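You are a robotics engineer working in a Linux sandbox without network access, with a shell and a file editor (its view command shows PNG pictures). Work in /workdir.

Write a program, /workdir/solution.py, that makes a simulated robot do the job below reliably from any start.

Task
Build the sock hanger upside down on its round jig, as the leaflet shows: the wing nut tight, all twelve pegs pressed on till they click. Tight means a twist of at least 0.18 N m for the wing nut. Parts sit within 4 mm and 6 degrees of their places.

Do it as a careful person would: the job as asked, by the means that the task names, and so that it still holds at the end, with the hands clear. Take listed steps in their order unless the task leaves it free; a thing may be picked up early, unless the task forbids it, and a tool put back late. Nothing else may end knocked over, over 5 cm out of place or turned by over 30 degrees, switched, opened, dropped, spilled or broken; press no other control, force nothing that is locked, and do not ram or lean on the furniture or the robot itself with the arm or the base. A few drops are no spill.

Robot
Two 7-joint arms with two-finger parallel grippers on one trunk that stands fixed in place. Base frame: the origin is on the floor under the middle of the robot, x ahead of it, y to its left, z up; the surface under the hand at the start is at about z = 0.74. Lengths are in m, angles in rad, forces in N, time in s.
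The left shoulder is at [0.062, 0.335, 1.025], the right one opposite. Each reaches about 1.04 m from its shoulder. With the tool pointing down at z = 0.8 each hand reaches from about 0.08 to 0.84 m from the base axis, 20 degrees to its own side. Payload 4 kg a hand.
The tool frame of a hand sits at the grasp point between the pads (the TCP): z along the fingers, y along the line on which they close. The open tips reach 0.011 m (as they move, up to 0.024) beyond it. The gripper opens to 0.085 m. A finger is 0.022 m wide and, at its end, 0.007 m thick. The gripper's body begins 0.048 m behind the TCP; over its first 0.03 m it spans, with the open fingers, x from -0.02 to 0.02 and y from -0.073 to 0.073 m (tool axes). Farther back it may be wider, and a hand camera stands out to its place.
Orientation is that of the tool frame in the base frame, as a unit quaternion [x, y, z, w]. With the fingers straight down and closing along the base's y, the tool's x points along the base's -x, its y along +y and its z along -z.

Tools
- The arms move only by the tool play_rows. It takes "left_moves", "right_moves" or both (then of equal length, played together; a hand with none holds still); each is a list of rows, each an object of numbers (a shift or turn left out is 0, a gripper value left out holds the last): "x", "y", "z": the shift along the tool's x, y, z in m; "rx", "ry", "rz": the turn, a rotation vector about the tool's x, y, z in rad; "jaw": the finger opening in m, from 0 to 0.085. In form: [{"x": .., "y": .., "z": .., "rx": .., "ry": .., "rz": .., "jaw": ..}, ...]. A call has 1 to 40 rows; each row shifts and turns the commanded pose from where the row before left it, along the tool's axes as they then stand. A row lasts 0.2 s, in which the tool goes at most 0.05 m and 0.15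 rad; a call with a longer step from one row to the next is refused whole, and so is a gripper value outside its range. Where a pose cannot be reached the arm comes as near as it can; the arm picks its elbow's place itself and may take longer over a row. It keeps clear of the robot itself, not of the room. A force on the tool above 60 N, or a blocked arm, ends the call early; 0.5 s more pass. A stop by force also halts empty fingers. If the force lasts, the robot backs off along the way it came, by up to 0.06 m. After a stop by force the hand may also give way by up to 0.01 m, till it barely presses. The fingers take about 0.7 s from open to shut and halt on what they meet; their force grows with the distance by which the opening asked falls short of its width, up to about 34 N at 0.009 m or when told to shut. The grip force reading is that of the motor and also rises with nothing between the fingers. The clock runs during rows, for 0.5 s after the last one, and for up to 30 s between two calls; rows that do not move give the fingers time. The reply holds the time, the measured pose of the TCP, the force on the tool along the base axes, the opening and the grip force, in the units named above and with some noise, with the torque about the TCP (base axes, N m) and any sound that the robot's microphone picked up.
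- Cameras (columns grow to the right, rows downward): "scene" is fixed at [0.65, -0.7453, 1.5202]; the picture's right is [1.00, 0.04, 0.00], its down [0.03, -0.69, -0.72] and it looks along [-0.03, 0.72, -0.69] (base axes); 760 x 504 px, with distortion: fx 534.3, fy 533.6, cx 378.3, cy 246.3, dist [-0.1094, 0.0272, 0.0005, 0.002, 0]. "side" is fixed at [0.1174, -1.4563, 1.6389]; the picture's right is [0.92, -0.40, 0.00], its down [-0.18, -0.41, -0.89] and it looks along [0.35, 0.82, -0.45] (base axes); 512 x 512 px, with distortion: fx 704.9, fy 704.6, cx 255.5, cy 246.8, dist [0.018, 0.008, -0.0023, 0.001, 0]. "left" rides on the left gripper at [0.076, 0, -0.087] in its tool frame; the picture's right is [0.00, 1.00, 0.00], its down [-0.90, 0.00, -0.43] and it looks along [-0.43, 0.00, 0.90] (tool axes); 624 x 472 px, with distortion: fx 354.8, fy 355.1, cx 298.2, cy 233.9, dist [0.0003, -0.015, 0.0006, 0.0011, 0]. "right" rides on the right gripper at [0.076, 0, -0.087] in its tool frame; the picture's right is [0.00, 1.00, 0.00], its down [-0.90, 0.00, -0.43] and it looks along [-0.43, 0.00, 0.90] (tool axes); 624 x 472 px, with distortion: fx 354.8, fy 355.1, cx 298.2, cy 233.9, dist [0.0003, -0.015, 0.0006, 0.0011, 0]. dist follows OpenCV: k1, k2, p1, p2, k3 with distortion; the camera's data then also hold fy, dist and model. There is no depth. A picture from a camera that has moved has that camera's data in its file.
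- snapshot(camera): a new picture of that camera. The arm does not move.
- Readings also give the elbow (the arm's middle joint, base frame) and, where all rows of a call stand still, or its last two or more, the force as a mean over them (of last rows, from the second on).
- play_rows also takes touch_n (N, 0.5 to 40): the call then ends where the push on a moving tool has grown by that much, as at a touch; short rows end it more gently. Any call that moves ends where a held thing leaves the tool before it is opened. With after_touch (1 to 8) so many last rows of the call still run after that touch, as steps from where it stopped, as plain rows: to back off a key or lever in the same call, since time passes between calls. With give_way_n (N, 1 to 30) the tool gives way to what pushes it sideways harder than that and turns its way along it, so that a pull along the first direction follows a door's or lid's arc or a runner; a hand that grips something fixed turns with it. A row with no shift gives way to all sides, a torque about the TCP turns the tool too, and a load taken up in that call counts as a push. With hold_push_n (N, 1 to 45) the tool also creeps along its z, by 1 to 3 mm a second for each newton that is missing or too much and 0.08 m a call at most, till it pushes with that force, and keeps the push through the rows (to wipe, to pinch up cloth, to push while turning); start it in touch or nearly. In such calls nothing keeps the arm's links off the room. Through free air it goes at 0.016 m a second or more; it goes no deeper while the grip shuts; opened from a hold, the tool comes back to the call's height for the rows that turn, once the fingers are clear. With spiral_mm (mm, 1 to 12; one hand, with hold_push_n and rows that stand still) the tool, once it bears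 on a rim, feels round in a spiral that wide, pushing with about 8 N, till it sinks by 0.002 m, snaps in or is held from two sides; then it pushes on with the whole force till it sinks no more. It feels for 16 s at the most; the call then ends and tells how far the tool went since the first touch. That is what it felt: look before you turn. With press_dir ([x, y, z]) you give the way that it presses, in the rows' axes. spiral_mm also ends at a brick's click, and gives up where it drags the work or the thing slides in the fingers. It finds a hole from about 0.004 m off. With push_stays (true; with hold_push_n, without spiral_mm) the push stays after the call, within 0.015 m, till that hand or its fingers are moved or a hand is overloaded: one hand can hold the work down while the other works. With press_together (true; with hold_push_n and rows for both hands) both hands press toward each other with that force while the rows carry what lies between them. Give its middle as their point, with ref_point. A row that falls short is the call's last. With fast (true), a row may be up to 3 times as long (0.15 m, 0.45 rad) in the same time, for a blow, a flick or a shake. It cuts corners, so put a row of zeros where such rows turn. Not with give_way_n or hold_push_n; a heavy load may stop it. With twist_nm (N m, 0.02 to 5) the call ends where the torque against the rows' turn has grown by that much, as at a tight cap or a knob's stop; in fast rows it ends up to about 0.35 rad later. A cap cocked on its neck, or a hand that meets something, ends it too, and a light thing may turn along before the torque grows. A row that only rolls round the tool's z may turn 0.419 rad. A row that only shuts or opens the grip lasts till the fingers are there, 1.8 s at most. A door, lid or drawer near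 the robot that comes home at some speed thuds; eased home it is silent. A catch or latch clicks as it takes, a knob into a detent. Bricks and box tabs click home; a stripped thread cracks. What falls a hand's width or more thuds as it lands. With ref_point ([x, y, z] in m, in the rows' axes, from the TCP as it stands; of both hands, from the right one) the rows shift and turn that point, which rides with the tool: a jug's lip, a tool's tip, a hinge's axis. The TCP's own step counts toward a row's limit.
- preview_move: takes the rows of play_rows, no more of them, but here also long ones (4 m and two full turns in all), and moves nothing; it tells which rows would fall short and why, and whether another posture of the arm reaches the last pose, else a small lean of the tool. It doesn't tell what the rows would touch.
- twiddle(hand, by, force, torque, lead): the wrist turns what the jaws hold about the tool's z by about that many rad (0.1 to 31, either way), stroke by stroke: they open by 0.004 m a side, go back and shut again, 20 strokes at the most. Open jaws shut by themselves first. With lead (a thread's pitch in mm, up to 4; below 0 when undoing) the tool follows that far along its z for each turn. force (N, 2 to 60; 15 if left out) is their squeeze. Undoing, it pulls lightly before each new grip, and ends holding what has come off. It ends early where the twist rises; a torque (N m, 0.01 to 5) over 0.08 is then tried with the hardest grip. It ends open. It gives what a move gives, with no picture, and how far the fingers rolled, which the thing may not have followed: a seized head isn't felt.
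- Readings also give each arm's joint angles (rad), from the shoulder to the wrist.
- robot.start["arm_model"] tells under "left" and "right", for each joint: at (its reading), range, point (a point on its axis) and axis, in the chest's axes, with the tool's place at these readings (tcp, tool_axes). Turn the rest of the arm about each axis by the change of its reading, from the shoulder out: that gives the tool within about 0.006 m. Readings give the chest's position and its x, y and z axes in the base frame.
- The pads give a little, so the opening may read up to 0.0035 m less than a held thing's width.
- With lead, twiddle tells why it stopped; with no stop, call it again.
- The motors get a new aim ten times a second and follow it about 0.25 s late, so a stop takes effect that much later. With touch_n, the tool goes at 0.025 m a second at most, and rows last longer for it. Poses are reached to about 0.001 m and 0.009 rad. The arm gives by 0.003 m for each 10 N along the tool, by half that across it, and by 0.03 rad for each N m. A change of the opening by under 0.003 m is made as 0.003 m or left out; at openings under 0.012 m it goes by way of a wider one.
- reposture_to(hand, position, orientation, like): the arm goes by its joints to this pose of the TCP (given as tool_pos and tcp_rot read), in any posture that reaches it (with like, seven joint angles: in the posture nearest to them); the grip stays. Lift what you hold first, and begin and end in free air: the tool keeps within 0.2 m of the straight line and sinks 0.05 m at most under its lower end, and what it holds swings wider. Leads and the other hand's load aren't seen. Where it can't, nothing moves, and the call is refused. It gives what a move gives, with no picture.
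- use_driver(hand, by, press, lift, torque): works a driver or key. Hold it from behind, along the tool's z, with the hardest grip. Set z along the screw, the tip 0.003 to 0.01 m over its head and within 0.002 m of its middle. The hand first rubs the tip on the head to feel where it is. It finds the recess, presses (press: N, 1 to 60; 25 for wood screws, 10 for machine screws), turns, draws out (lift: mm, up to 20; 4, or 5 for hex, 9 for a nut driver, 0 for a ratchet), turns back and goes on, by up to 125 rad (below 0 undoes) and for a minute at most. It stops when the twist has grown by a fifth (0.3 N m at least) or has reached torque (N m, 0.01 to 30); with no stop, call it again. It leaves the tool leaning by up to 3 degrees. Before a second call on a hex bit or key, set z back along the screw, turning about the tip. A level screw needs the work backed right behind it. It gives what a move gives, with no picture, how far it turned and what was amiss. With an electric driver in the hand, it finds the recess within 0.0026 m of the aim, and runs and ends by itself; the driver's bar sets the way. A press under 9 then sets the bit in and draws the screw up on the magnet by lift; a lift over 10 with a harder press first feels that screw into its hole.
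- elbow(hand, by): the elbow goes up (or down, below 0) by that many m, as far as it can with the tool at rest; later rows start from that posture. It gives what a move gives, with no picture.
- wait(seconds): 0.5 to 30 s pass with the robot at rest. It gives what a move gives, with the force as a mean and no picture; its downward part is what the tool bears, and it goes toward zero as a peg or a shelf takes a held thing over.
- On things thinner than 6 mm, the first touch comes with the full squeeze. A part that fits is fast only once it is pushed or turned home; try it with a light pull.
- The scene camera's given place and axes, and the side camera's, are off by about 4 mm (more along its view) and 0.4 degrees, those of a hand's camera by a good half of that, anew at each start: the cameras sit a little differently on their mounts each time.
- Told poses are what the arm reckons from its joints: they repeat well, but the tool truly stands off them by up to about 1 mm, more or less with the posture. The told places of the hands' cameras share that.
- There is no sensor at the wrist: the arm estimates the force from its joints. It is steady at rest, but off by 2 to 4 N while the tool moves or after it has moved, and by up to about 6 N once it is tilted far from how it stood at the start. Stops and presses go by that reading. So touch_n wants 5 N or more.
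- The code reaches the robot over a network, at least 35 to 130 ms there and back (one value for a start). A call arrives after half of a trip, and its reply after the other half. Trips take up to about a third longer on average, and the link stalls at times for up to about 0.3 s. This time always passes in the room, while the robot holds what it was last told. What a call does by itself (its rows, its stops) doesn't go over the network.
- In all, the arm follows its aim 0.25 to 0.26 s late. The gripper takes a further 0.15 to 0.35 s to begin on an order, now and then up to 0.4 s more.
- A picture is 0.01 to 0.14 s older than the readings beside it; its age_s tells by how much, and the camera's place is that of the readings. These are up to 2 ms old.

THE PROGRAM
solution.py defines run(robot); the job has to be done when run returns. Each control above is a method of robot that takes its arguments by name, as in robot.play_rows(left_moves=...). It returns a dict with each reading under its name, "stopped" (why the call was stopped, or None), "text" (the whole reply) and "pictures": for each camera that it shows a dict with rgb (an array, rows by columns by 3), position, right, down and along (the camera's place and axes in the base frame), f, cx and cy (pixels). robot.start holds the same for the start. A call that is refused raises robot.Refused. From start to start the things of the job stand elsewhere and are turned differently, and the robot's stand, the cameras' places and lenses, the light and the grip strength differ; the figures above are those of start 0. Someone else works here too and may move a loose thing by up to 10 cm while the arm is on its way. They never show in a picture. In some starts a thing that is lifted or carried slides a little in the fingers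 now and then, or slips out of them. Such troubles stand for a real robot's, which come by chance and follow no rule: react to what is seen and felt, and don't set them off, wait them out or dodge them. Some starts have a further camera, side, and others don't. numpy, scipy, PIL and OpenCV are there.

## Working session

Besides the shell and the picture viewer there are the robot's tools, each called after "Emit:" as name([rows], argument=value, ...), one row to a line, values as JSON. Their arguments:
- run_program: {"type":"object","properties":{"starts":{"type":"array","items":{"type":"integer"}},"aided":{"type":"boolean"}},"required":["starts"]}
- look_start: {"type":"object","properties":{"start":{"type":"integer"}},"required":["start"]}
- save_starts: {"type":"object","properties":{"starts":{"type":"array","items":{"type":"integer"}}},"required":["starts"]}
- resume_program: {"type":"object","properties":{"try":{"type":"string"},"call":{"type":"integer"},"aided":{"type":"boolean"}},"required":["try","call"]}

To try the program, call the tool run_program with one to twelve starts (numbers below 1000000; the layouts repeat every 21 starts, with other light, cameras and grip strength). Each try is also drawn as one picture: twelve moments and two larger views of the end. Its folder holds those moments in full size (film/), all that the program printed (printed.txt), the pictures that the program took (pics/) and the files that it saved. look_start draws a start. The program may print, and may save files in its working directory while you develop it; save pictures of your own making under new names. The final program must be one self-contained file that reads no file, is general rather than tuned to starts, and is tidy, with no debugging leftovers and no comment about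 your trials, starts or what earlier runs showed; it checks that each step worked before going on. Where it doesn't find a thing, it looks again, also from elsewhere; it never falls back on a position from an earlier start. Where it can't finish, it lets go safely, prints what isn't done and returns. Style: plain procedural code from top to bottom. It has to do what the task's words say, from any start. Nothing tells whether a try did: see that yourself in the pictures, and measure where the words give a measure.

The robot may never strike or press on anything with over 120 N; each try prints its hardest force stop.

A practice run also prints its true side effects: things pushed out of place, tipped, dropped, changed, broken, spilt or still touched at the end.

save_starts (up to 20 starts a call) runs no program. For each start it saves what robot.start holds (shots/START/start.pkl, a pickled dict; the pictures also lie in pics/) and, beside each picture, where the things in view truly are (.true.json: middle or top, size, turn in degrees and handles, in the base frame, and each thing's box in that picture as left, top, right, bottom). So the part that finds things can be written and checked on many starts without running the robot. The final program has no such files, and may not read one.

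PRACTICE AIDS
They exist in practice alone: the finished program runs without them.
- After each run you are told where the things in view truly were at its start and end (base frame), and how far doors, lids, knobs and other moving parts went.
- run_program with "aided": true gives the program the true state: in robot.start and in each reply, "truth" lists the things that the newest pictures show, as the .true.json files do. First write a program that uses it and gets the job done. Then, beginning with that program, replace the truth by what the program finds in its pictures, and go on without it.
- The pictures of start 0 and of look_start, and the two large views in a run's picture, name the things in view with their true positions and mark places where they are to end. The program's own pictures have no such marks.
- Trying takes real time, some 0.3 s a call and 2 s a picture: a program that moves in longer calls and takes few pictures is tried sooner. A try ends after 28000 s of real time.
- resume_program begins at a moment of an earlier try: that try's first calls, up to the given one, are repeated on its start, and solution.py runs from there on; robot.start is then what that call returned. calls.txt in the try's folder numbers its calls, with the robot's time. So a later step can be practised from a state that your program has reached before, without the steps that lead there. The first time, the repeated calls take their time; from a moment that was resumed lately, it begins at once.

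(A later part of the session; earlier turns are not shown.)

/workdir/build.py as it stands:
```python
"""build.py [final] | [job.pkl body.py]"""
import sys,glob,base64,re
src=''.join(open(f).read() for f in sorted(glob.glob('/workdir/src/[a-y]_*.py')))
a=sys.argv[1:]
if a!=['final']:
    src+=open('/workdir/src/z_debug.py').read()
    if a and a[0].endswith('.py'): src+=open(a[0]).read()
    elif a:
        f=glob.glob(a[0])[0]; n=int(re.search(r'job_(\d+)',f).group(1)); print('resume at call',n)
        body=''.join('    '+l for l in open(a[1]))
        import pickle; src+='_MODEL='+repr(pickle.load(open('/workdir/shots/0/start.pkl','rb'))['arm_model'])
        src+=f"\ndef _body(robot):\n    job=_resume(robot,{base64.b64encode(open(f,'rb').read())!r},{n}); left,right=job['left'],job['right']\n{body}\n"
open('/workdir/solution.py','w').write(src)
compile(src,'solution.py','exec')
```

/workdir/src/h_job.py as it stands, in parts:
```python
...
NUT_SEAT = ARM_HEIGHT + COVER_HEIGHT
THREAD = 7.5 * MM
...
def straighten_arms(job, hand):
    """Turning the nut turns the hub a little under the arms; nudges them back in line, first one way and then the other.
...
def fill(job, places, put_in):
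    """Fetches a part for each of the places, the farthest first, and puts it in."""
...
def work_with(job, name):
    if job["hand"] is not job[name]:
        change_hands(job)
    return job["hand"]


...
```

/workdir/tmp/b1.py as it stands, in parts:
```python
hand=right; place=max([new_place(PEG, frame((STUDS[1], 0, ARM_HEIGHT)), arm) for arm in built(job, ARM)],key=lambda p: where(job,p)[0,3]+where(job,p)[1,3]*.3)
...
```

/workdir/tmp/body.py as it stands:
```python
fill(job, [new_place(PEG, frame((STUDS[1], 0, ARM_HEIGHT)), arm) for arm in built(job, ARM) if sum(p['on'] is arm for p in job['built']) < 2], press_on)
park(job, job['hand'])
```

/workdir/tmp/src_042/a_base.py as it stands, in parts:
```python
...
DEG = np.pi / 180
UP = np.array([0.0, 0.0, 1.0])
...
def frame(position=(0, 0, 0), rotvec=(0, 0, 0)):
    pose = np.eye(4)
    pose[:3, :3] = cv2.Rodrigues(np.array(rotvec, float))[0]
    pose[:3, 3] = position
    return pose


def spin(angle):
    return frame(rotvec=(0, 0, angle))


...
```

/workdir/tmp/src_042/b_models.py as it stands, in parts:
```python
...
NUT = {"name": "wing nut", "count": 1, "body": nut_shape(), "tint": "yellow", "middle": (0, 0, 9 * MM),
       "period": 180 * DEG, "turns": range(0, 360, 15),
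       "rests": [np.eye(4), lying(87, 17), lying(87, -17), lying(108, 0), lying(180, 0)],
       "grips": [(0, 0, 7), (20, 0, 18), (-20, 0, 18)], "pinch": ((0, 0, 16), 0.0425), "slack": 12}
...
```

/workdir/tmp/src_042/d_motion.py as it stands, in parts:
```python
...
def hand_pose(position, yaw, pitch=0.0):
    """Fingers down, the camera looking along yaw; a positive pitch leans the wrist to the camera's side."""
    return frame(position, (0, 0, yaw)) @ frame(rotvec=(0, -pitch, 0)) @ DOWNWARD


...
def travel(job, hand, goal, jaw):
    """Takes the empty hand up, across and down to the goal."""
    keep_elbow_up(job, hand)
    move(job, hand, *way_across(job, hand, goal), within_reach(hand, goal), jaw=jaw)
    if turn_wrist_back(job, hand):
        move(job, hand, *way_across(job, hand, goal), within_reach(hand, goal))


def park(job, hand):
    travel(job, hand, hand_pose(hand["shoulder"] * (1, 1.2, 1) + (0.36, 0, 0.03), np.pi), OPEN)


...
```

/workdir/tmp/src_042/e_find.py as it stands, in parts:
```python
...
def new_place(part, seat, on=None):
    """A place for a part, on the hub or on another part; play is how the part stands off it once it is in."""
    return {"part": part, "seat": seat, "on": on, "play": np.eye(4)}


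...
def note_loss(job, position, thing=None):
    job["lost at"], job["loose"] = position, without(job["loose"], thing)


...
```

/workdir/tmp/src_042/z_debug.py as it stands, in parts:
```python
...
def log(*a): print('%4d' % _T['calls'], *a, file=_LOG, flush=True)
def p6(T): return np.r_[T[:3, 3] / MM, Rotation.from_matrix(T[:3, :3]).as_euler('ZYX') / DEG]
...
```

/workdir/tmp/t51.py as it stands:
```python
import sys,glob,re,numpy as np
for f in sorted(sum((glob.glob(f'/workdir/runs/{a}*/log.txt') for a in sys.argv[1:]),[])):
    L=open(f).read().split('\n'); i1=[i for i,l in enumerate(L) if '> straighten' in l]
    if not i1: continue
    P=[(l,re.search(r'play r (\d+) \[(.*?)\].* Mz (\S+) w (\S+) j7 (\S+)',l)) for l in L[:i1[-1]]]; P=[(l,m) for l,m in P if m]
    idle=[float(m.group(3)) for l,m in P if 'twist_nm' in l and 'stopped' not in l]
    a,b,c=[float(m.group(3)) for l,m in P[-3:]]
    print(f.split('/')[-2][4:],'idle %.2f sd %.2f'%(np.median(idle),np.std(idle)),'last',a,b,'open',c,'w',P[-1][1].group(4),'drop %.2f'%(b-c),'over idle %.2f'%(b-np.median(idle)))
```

Emit:
resume_program(try="042_start108", call=723)

```text
start 108: the program ran to its end; ended at 1868 s after 115 calls; force stops 0; side effects: none; picture: runs/044_start108/film.png
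truly, at the start (base frame, m): hanger arm middle [0.515, 0.312, 0.75], turned 90.0 degrees; hanger arm middle [0.568, 0.305, 0.75], turned 83.0 degrees; hanger arm middle [0.616, 0.309, 0.75], turned 89.0 degrees; hanger arm middle [0.67, 0.318, 0.75], turned 83.0 degrees; hanger arm middle [0.831, 0.271, 0.75], turned 105.0 degrees; hanger arm middle [0.745, 0.285, 0.75], turned 70.0 degrees; hub cover middle [0.737, -0.178, 0.744], turned -65.0 degrees; hanger peg middle [0.555, -0.218, 0.784], turned -90.0 degrees; hanger peg middle [0.555, -0.266, 0.784], turned -90.0 degrees; hanger peg middle [0.555, -0.314, 0.784], turned -90.0 degrees; hanger peg middle [0.555, -0.362, 0.784], turned -90.0 degrees; hanger peg middle [0.61, -0.218, 0.784], turned -90.0 degrees; hanger peg middle [0.61, -0.266, 0.784], turned -90.0 degrees; hanger peg middle [0.61, -0.314, 0.784], turned -90.0 degrees; hanger peg middle [0.61, -0.362, 0.784], turned -90.0 degrees; hanger peg middle [0.665, -0.218, 0.784], turned -90.0 degrees
truly, at the end (base frame, m): hanger arm middle [0.612, -0.041, 0.833], turned -152.0 degrees; hanger arm middle [0.686, 0.08, 0.833], turned 89.0 degrees; hanger arm middle [0.756, 0.037, 0.833], turned 28.0 degrees; hanger arm middle [0.683, -0.084, 0.833], turned -91.0 degrees; hanger arm middle [0.615, 0.042, 0.833], turned 148.0 degrees; hanger arm middle [0.754, -0.045, 0.833], turned -32.0 degrees; hub cover middle [0.684, -0.003, 0.838], turned -131.0 degrees; hanger peg middle [0.756, -0.046, 0.868], turned -32.0 degrees; hanger peg middle [0.683, -0.086, 0.868], turned -92.0 degrees; hanger peg middle [0.8, -0.074, 0.868], turned -33.0 degrees; hanger peg middle [0.57, 0.071, 0.868], turned -33.0 degrees; hanger peg middle [0.564, -0.066,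 0.868], turned 28.0 degrees; hanger peg middle [0.614, 0.043, 0.868], turned -33.0 degrees; hanger peg middle [0.804, 0.063, 0.868], turned 29.0 degrees; hanger peg middle [0.681, -0.138, 0.868], turned 88.0 degrees; hanger peg middle [0.758, 0.038, 0.868], turned 28.0 degrees
loss 15; loss 76;
```

```bash
cd /workdir && grep -v "  hub v" runs/044_start108/log.txt | cut -c1-220 | sed -n '7,40p'
```

```text
  10   scan v2 peg True missing 0 W25
  10 [('p/95', 667, -121, 740, 1, 0.87)]
  10 plan (array([ 666.8, -138.5,  777.4,  -90. ,  -66. ,   -0. ]), array([ 0. , -0.1,  0. ]))
  10 > drag right peg
  11     play r 35 [ 666.1 -218.1  812.9  -89.9  -66.2    0.2] F [0.3, 2.7, 1.3] Mz 0.0 w 0.0 j7 1.754 t 1541.9 W37 q-1.2/0.1/1.1 E0.38/-0.60/1.03   
  12   fit#0 v5 peg  [ 632.7 -120.6  752.3    1.3  -85.  -180. ] d [-0.3  1.   0.   0.2 -0.   0. ] share 0.79
  13     play r 4 [ 666.5 -138.3  778.7  -89.5  -66.2    0.3] F [1.1, 0.9, 2.9] Mz 0.07 w 0.0 j7 1.752 t 1546.4 W40 q-1.2/0.1/1.0 E0.41/-0.56/1.01 {'touch_n': 14}  
  14     play r 21 [ 696.  -189.3  763.2  -89.9  -65.5   -0.1] F [-2.2, 6.8, 6.3] Mz -0.24 w 0.0 j7 1.799 t 1551.1 W44 q-1.2/0.1/1.2 E0.41/-0.56/1.00 {'hold_push_n': 8, 'press_dir': [-0.9135454576426009, 1.67815578086642
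  15     play r 4 [ 696.2 -236.   781.7  -89.6  -66.1    0.2] F [0.4, 3.3, -0.5] Mz -0.02 w 0.0 j7 1.815 t 1552.5 W45 q-1.2/0.1/1.3 E0.40/-0.57/1.00   
  15 > note_loss peg
  15 > fill
  15 > fetch right
  15 > hunt right peg
  16     elbo r 0 [ 696.2 -236.   781.8  -89.3  -66.     0.4] F [0.2, 1.1, 1.0] Mz 0.0 w 0.0 j7 2.185 t 1555.1 W47 q-0.3/-0.8/1.4 E0.44/-0.50/1.09 {'hand': 'right', 'by': 0.2}  ['right hand out of reach, approached as fa
  17     play r 16 [ 722.  -284.9  918.1 -126.3  -22.   -25.2] F [1.1, 1.6, 1.5] Mz 0.03 w 85.1 j7 1.066 t 1558.9 W49 q-0.0/-0.5/1.9 E0.46/-0.40/1.14   
  19     play r 9 [ 685.  -188.6  952.7 -125.9   -5.     0.1] F [0.6, 0.2, 0.2] Mz -0.07 w 85.1 j7 0.85 t 1561.3 W51 q0.2/-0.2/1.4 E0.36/-0.25/1.31   
  21     play r 9 [ 580.  -179.9  918.4 -126.4  -22.    24.8] F [0.2, 1.4, 1.4] Mz -0.1 w 85.1 j7 0.56 t 1563.8 W52 q0.4/-0.1/0.2 E0.20/-0.22/1.41   
  22   scan v6 peg True missing 0 W67
  23     play r 13 [ 707.4 -233.   918.3 -121.2  -21.8  -24.9] F [0.0, 0.0, 1.1] Mz -0.01 w 85.1 j7 1.121 t 1581.7 W74 q-0.0/-0.5/1.8 E0.45/-0.37/1.18   
  25     play r 9 [ 658.7 -141.1  952.6 -121.4   -5.2    0. ] F [1.0, 1.0, 2.3] Mz 0.01 w 85.1 j7 0.848 t 1584.2 W76 q0.2/-0.2/1.3 E0.34/-0.23/1.32   
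  27     play r 9 [ 553.1 -141.   918.8 -121.2  -21.7   25.1] F [0.3, 0.7, 1.2] Mz 0.02 w 85.1 j7 0.496 t 1586.7 W78 q0.4/0.0/0.2 E0.18/-0.21/1.41   
  28   scan v9 peg True missing 1 W92
  29     play r 13 [ 541.  -381.6  962.5 -172.8  -21.8  -25.2] F [0.1, 1.8, 1.2] Mz -0.03 w 85.1 j7 1.105 t 1603.2 W99 q0.1/-0.7/1.1 E0.23/-0.40/1.40   
  31     play r 9 [ 593.2 -263.6 1001.3 -172.8   -5.2    0.1] F [-0.2, -0.6, 1.4] Mz 0.05 w 85.1 j7 0.206 t 1605.6 W101 q0.5/-0.3/1.2 E0.26/-0.25/1.39   
  33     play r 9 [ 514.  -162.   965.1 -173.1  -21.9   25. ] F [1.0, -0.9, 0.4] Mz 0.03 w 85.1 j7 -0.665 t 1608.0 W103 q0.8/0.3/0.9 E0.14/-0.13/1.39   
  34   scan v12 peg True missing 0 W118
  35     play r 14 [ 626.3 -230.9  917.9 -161.2  -22.   -25.4] F [0.9, 1.5, 1.5] Mz 0.07 w 85.1 j7 0.977 t 1625.7 W125 q0.0/-0.7/1.0 E0.32/-0.36/1.36   
  37     play r 9 [ 647.9 -128.3  951.9 -161.    -4.9    0.1] F [-0.4, 0.7, 1.9] Mz -0.08 w 85.1 j7 0.154 t 1628.2 W127 q0.3/-0.3/1.3 E0.32/-0.20/1.33   
  39     play r 9 [ 567.3  -61.3  918.6 -161.1  -21.9   25.2] F [0.5, -0.2, 1.4] Mz 0.13 w 85.1 j7 -0.531 t 1630.5 W129 q0.7/0.2/0.8 E0.17/-0.07/1.34   
  40   scan v15 peg True missing 1 W142
  41     play r 13 [ 749.7 -361.   963.3 -173.   -22.   -25.1] F [-0.2, 2.2, 2.1] Mz -0.08 w 85.1 j7 0.677 t 1646.6 W149 q0.0/-0.6/1.2 E0.37/-0.42/1.30   
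  43     play r 9 [ 756.4 -249.2 1001.7 -173.6   -5.     0.3] F [2.4, 0.3, 0.8] Mz 0.0 w 85.1 j7 0.03 t 1649.2 W151 q0.3/-0.3/1.8 E0.43/-0.28/1.22   
  45     play r 9 [ 724.1 -141.4  963.8 -173.5  -22.    24.5] F [1.1, -1.3, 0.0] Mz 0.11 w 85.1 j7 -0.38 t 1651.7 W153 q0.6/0.0/1.1 E0.31/-0.11/1.28   
  46   scan v18 peg True missing 1 W167
```

```bash
cd /workdir && grep -v "  hub v" runs/044_start108/log.txt | grep -E "loose|>|stopped|fit#" | cut -c1-170 | sed -n '5,40p'; sed -n '/^  14 /p' runs/044_start108/log.txt | cut -c150-600
```

```text
  15 > fill
  15 > fetch right
  15 > hunt right peg
  64 loose [('p/95', 666, -122, 740, 2, 0.74)]
  64 > pick_up right peg 
  66   fit#1 v30 peg  [ 632.7 -122.2  752.2    2.3  -85.  -179.9] d [ 0.2  1.3 -0.1  0.5  0.   0. ] share 0.80
  71 > put_down right peg
  74 > let_go right
  76 > note_loss peg
  76 > hunt right peg
  82 loose [('p/94', 807, -372, 740, -134, 0.81)]
  82 > pick_up right peg 
  84   fit#2 v34 peg  [ 830.  -347.7  752.2 -134.1  -85.  -179.4] d [-0.6 -0.1 -0.1 -0.  -0.  -0. ] share 0.71
  89 > put_down right peg
  92 > let_go right
  94 > pick_up right peg 
  96   fit#3 v35 peg  [ 727.7 -324.1  740.2  136.5    0.     0. ] d [ 2.  -1.7 -0.   0.1 -0.  -0. ] share 0.67
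 101 > press_on right peg
 101 > line_up right peg
 105   fit#4 v36 peg held [ 564.2  -66.5  874.  -152.2   -0.2    0. ] d [-1.3  0.1 -0.2 -0.  -0.2 -0.1] share 0.99
 107   fit#5 v37 peg held [ 564.2  -67.   852.3 -152.1   -0.3    0. ] d [-0.   0.  -0.  -0.  -0.1  0. ] share 0.99
 111 > let_go right
 113 > is_in_place right peg
 114   fit#6 v38 peg  [ 565.8  -67.   833.7 -152.     0.9    0.5] d [ 0.9  0.3  0.1  0.1 -1.   0. ] share 0.95
 {'hold_push_n': 8, 'press_dir': [-0.9135454576426009, 1.6781557808664225e-16, 0.4067366430758002]}  
```

```bash
cd /workdir && ls runs/041_start98/ | grep job | head -20 && cat > tmp/bnut.py <<'E'
g=globals(); real=g['find_on_bolt']; realput=g['lower_into']; count=[0]
def fake(job,hand,nut):
    count[0]+=1
    if count[0] in (4,9): nut=frame((0.008,0.008,0))@nut@spin(80*DEG)
    out=real(job,hand,nut); log('ON BOLT',count[0],None if out is None else p6(out)); return out
def fakeput(job,hand,place):
    realput(job,hand,place); note_loss(job,hand['pose'][:3,3])
    travel(job,hand,hand_pose((0.72,-0.28,0.80),200*DEG),0.036); return False
g['find_on_bolt']=fake; g['lower_into']=fakeput
work_with(job,'right')
fill(job, [new_place(NUT, frame((NUT_SEAT + THREAD) * UP))], screw_on)
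straighten_arms(job, work_with(job, "right"))
park(job, job['hand'])
E
python build.py "$(ls runs/041_start98/job_*_fill.pkl | sed -n 2p)" tmp/bnut.py
```

```text
job_0006_hub.pkl
job_0014_hunt.pkl
job_0014_survey.pkl
job_0020_hub.pkl
job_0028_hunt.pkl
job_0028_survey.pkl
job_0036_fetch.pkl
job_0058_fetch.pkl
job_0078_fetch.pkl
job_0098_fetch.pkl
job_0116_fetch.pkl
job_0148_fetch.pkl
job_0169_fill.pkl
job_0177_fetch.pkl
job_0190_fill.pkl
job_0209_fetch.pkl
job_0411_straighten_arms.pkl
job_0423_fill.pkl
job_0483_straighten_arms.pkl
job_0490_fetch.pkl
resume at call 190
```

Emit:
resume_program(try="041_start98", call=190)

```text
start 98: the program ran to its end; ended at 763 s after 204 calls; force stops 0; side effects: none; picture: runs/045_start98/film.png
truly, at the start (base frame, m): hanger arm middle [0.542, 0.323, 0.75], turned 88.0 degrees; hanger arm middle [0.582, 0.169, 0.75], turned 101.0 degrees; hanger arm middle [0.609, 0.32, 0.75], turned 71.0 degrees; hanger arm middle [0.683, 0.252, 0.75], turned 96.0 degrees; hanger arm middle [0.862, 0.148, 0.75], turned 59.0 degrees; hanger arm middle [0.742, 0.255, 0.75], turned 107.0 degrees; hub cover middle [0.766, -0.198, 0.744], turned -98.0 degrees; hanger peg middle [0.555, -0.218, 0.784], turned -90.0 degrees; hanger peg middle [0.555, -0.266, 0.784], turned -90.0 degrees; hanger peg middle [0.555, -0.314, 0.784], turned -90.0 degrees; hanger peg middle [0.555, -0.362, 0.784], turned -90.0 degrees; hanger peg middle [0.61, -0.218, 0.784], turned -90.0 degrees; hanger peg middle [0.61, -0.266, 0.784], turned -90.0 degrees; hanger peg middle [0.61, -0.314, 0.784], turned -90.0 degrees; hanger peg middle [0.61, -0.362, 0.784], turned -90.0 degrees; hanger peg middle [0.665, -0.218, 0.784], turned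 -90.0 degrees
truly, at the end (base frame, m): hanger arm middle [0.758, 0.04, 0.833], turned 27.0 degrees; hanger arm middle [0.69, 0.085, 0.833], turned 87.0 degrees; hanger arm middle [0.753, -0.043, 0.833], turned -34.0 degrees; hanger arm middle [0.612, -0.034, 0.833], turned -153.0 degrees; hanger arm middle [0.68, -0.079, 0.833], turned -93.0 degrees; hanger arm middle [0.617, 0.048, 0.833], turned 146.0 degrees; hub cover middle [0.685, 0.002, 0.838], turned -17.0 degrees; hanger peg middle [0.555, -0.218, 0.784], turned -90.0 degrees; hanger peg middle [0.555, -0.266, 0.784], turned -90.0 degrees; hanger peg middle [0.555, -0.314, 0.784], turned -90.0 degrees; hanger peg middle [0.555, -0.362, 0.784], turned -90.0 degrees; hanger peg middle [0.61, -0.218, 0.784], turned -90.0 degrees; hanger peg middle [0.61, -0.266, 0.784], turned -90.0 degrees; hanger peg middle [0.61, -0.314, 0.784], turned -90.0 degrees; hanger peg middle [0.61, -0.362, 0.784], turned -90.0 degrees; hanger peg middle [0.665, -0.218, 0.784], turned -90.0 degrees
loss 219;
```

```bash
cd /workdir && grep -E "ON BOLT|>|stopped|Trace|Error" runs/045_start98/log.txt | cut -c1-200; python tmp/t51.py 045 2>&1 | tail -3
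```

```text
 190 > fill
 190 > fetch right
 190 > pick_up right wing nut 
 197 > put_down right wing nut
 200 > let_go right
 202 > pick_up right wing nut 
 209 > line_up right wing nut
 217 > let_go right
 219 > note_loss
 224 ON BOLT 1 [685.2   1.2 850.9 117.5  -0.    0.1]
 231 ON BOLT 2 [685.5   1.3 850.3 117.6   0.1   0. ]
 237 ON BOLT 3 [685.4   1.2 849.7 118.5   0.1   0. ]
 245 ON BOLT 4 [684.8   2.2 849.5 -61.3  -0.   -0. ]
 252 ON BOLT 5 [685.2   1.7 847.9 118.1   0.1   0.1]
 258 ON BOLT 6 [685.1   2.2 847.  118.9   0.1   0. ]
 264 ON BOLT 7 [685.4   1.5 845.8 118.1   0.1   0.1]
 270 ON BOLT 8 [685.6   1.2 845.6 118.2   0.1   0. ]
 278 ON BOLT 9 [684.5   2.  846.1 -61.7   0.   -0. ]
 285 ON BOLT 10 [685.    2.2 844.3 118.2   0.1   0. ]
 291 ON BOLT 11 [685.3   1.1 843.6 120.    0.1   0.1]
 297 ON BOLT 12 [685.1   1.8 843.1 117.5   0.1   0. ]
 303 ON BOLT 13 [685.4   1.1 842.6 118.7   0.1   0. ]
 307     play r 9 [684.7   2.  869.6 -72.5  -0.3  -0.2] F [0.8, 1.9, 0.7] Mz -0.14 w 18.0 j7 1.344 t 582.0 W589 q-0.3/0.2/1.6 E0.42/-0.16/1.17 {'twist_nm': 0.35} stopped in row 2 (right hand): the tor
 309 > straighten_arms right
 309 > look_over right
 338 > look_over right
 345 ON BOLT 14 [685.    2.9 842.3 -43.7   0.1   0. ]
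 349     play r 10 [ 684.5    3.   868.  -120.    -0.1   -0.2] F [-0.2, 0.2, 1.3] Mz 0.11 w 16.8 j7 0.585 t 669.3 W687 q0.1/-0.1/1.6 E0.41/-0.14/1.17 {'twist_nm': 0.35} stopped in row 4 (right hand): 
 361 ON BOLT 15 [ 685.2    3.4  842.7 -149.8    0.1    0.1]
 361 > straighten_arms right
 361 > look_over right
 380 > look_over right
 389 > look_over right
start98 idle 0.03 sd 0.07 last 0.47 0.44 open 0.02 w 55.9 drop 0.42 over idle 0.41
```

```bash
cd /workdir && python build.py final && cp solution.py tmp/solution_046.py && python -c "import solution" && diff tmp/solution_042.py solution.py; awk 'length>135' solution.py | wc -l; python -m pyflakes solution.py 2>/dev/null
```

```text
967c967
< STEEPEST_LEAN = 63 * DEG
---
> STEEPEST_LEAN = 68 * DEG
1002c1002
<             if 3 < widths[k] < min(squeezed[k] + 5, 72):
---
>             if 3 < widths[k] < min(1.1 * squeezed[k] + 3.5, 72):
1004c1004
<                 hold = grasp_at(centre, lowest, round(squeezed[k]) * MM, round(widths[k] + room) * MM, yaws[k] / DEG, pitch)
---
>                 hold = grasp_at(centre, lowest, round(max(squeezed[k], widths[k] - 4)) * MM, round(widths[k] + room) * MM, yaws[k] / DEG, pitch)
1135c1135
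<     A fallen one that cannot be stood up from where it lies is first laid down where it can.
---
>     A fallen one that cannot be stood up from where it lies is first laid down where it can; from under the jig, anywhere.
1142c1142
<         holds = [hold for hold in fallen_grasps(thing) if -(upright @ hold["grasp"])[2, 2] > np.cos(STEEPEST_LEAN)]
---
>         holds = [hold for hold in fallen_grasps(thing) if -(upright @ hold["grasp"])[2, 2] > np.cos(60 * DEG)]
1148,1150c1148,1152
<     return stand_up(job, thing, margin) or spot_for(
<         job, hand, thing, usable(job, hand, thing, itertools.chain(fallen_grasps(thing), rough_grasps(thing)), margin),
<         thing["pose"], stand_up)
---
>     holds = usable(job, hand, thing, itertools.chain(fallen_grasps(thing), rough_grasps(thing)), margin)
>     plan = stand_up(job, thing, margin) or spot_for(job, hand, thing, holds, thing["pose"], stand_up)
>     if not plan and not on_jig(job, thing) and off_centre(job, middle_of(thing)) < JIG_RADIUS + 0.02:
>         return spot_for(job, hand, thing, holds, thing["pose"], lambda job, spot: True)
>     return plan
1158a1161,1164
>     def top_at(point):
>         above = apply(inv(pose), point + 0.1 * UP)
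>         return point + UP * max(0.1 - first_hit(body, above, above[None] - pose[2, :3])[0], 0)
> 
1162,1163c1168,1169
<     above = middle + 0.014 * level_way(azimuth(middle - job["hub"][:3, 3])) * (thing["part"] is COVER) + 0.1 * UP
<     point = above - UP * min(first_hit(body, apply(inv(pose), above), apply(inv(pose), [above - UP]))[0], 0.1)
---
>     points = [top_at(middle + 0.014 * level_way(azimuth(middle - job["hub"][:3, 3])) * (thing["part"] is COVER)),
>               top_at(max(apply(pose, np.array(thing["part"]["grips"]) * MM), key=lambda point: off_centre(job, point)))]
1170c1176,1177
<     for lean, way, yaw in itertools.product((10, 20, 28, 36, 45, 53, 60), range(0, 360, 20), range(0, 360, 30)) if pulls else ():
---
>     leans = (10, 20, 28, 36, 45, 53, 60, 66) if pulls else ()
>     for point, lean, way, yaw in itertools.product(points, leans, range(0, 360, 20), range(0, 360, 30)):
1457a1465,1477
> def find_on_bolt(job, hand, nut):
>     """The pose of the nut, last seen at this one, on the bolt; in doubt, the hand looks from elsewhere too. None if it is not there."""
>     for swing in (None, -60, 60, 0):
>         view = look(job, hand) if swing is None else look_from(job, hand, nut[:3, 3], 0.17, swing * DEG)
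>         follow_hub(job, view, [(NUT["body"], nut)])
>         seeds = [frame(np.r_[centre[:2, 3], nut[2, 3]], (0, 0, yaw_of(nut) + turn * DEG))
>                  for centre in (nut, job["hub"]) for turn in ((0, -25, 25) if swing is None else range(0, 180, 20))]
>         pose, share = max((locate([view], NUT, seed, ON_BOLT) for seed in seeds), key=best_fit)
>         if share > GOOD_FIT and off_centre(job, pose[:3, 3]) < 5 * MM:
>             return pose
>     return None
> 
> 
1468c1488
<     if not lower_into(job, hand, place):
---
>     if not lower_into(job, hand, place) and hand["load"]:
1473,1477c1493,1495
<         view = look(job, hand)
<         nut, share = max((locate([view], NUT, nut @ spin(turn * DEG), ON_BOLT) for turn in (0, -25, 25)), key=best_fit)
<         height = nut[2, 3] - home[2] - NUT_SEAT
<         if not tight and (share < 0.3 or length(nut[:2, 3] - home[:2]) > 7 * MM):
<             note_loss(job, home)
---
>         nut = find_on_bolt(job, hand, nut)
>         if nut is None:
>             note_loss(job, home if job["lost at"] is None else job["lost at"])
1479c1497
<         follow_hub(job, view, [(NUT["body"], nut)])
---
>         height = nut[2, 3] - home[2] - NUT_SEAT
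1485a1504,1506
>         grip = hand_pose(np.r_[(nut[:2, 3] + home[:2]) / 2, nut[2, 3] + grip_height], yaw)
>         if length(hand["pose"][:3, 3] - grip[:3, 3]) > 0.04:
>             travel(job, hand, raised(grip, 0.02), WING_CLEARANCE)
1487c1508
<         move(job, hand, hand_pose(np.r_[(nut[:2, 3] + home[:2]) / 2, nut[2, 3] + grip_height], yaw))
---
>         move(job, hand, grip)
1500c1521
<             travel(job, hand, grip, WING_CLEARANCE)
---
>             travel(job, hand, frame((job["hub"] - grip)[:3, 3] * (1, 1, 0)) @ grip, WING_CLEARANCE)
4
```

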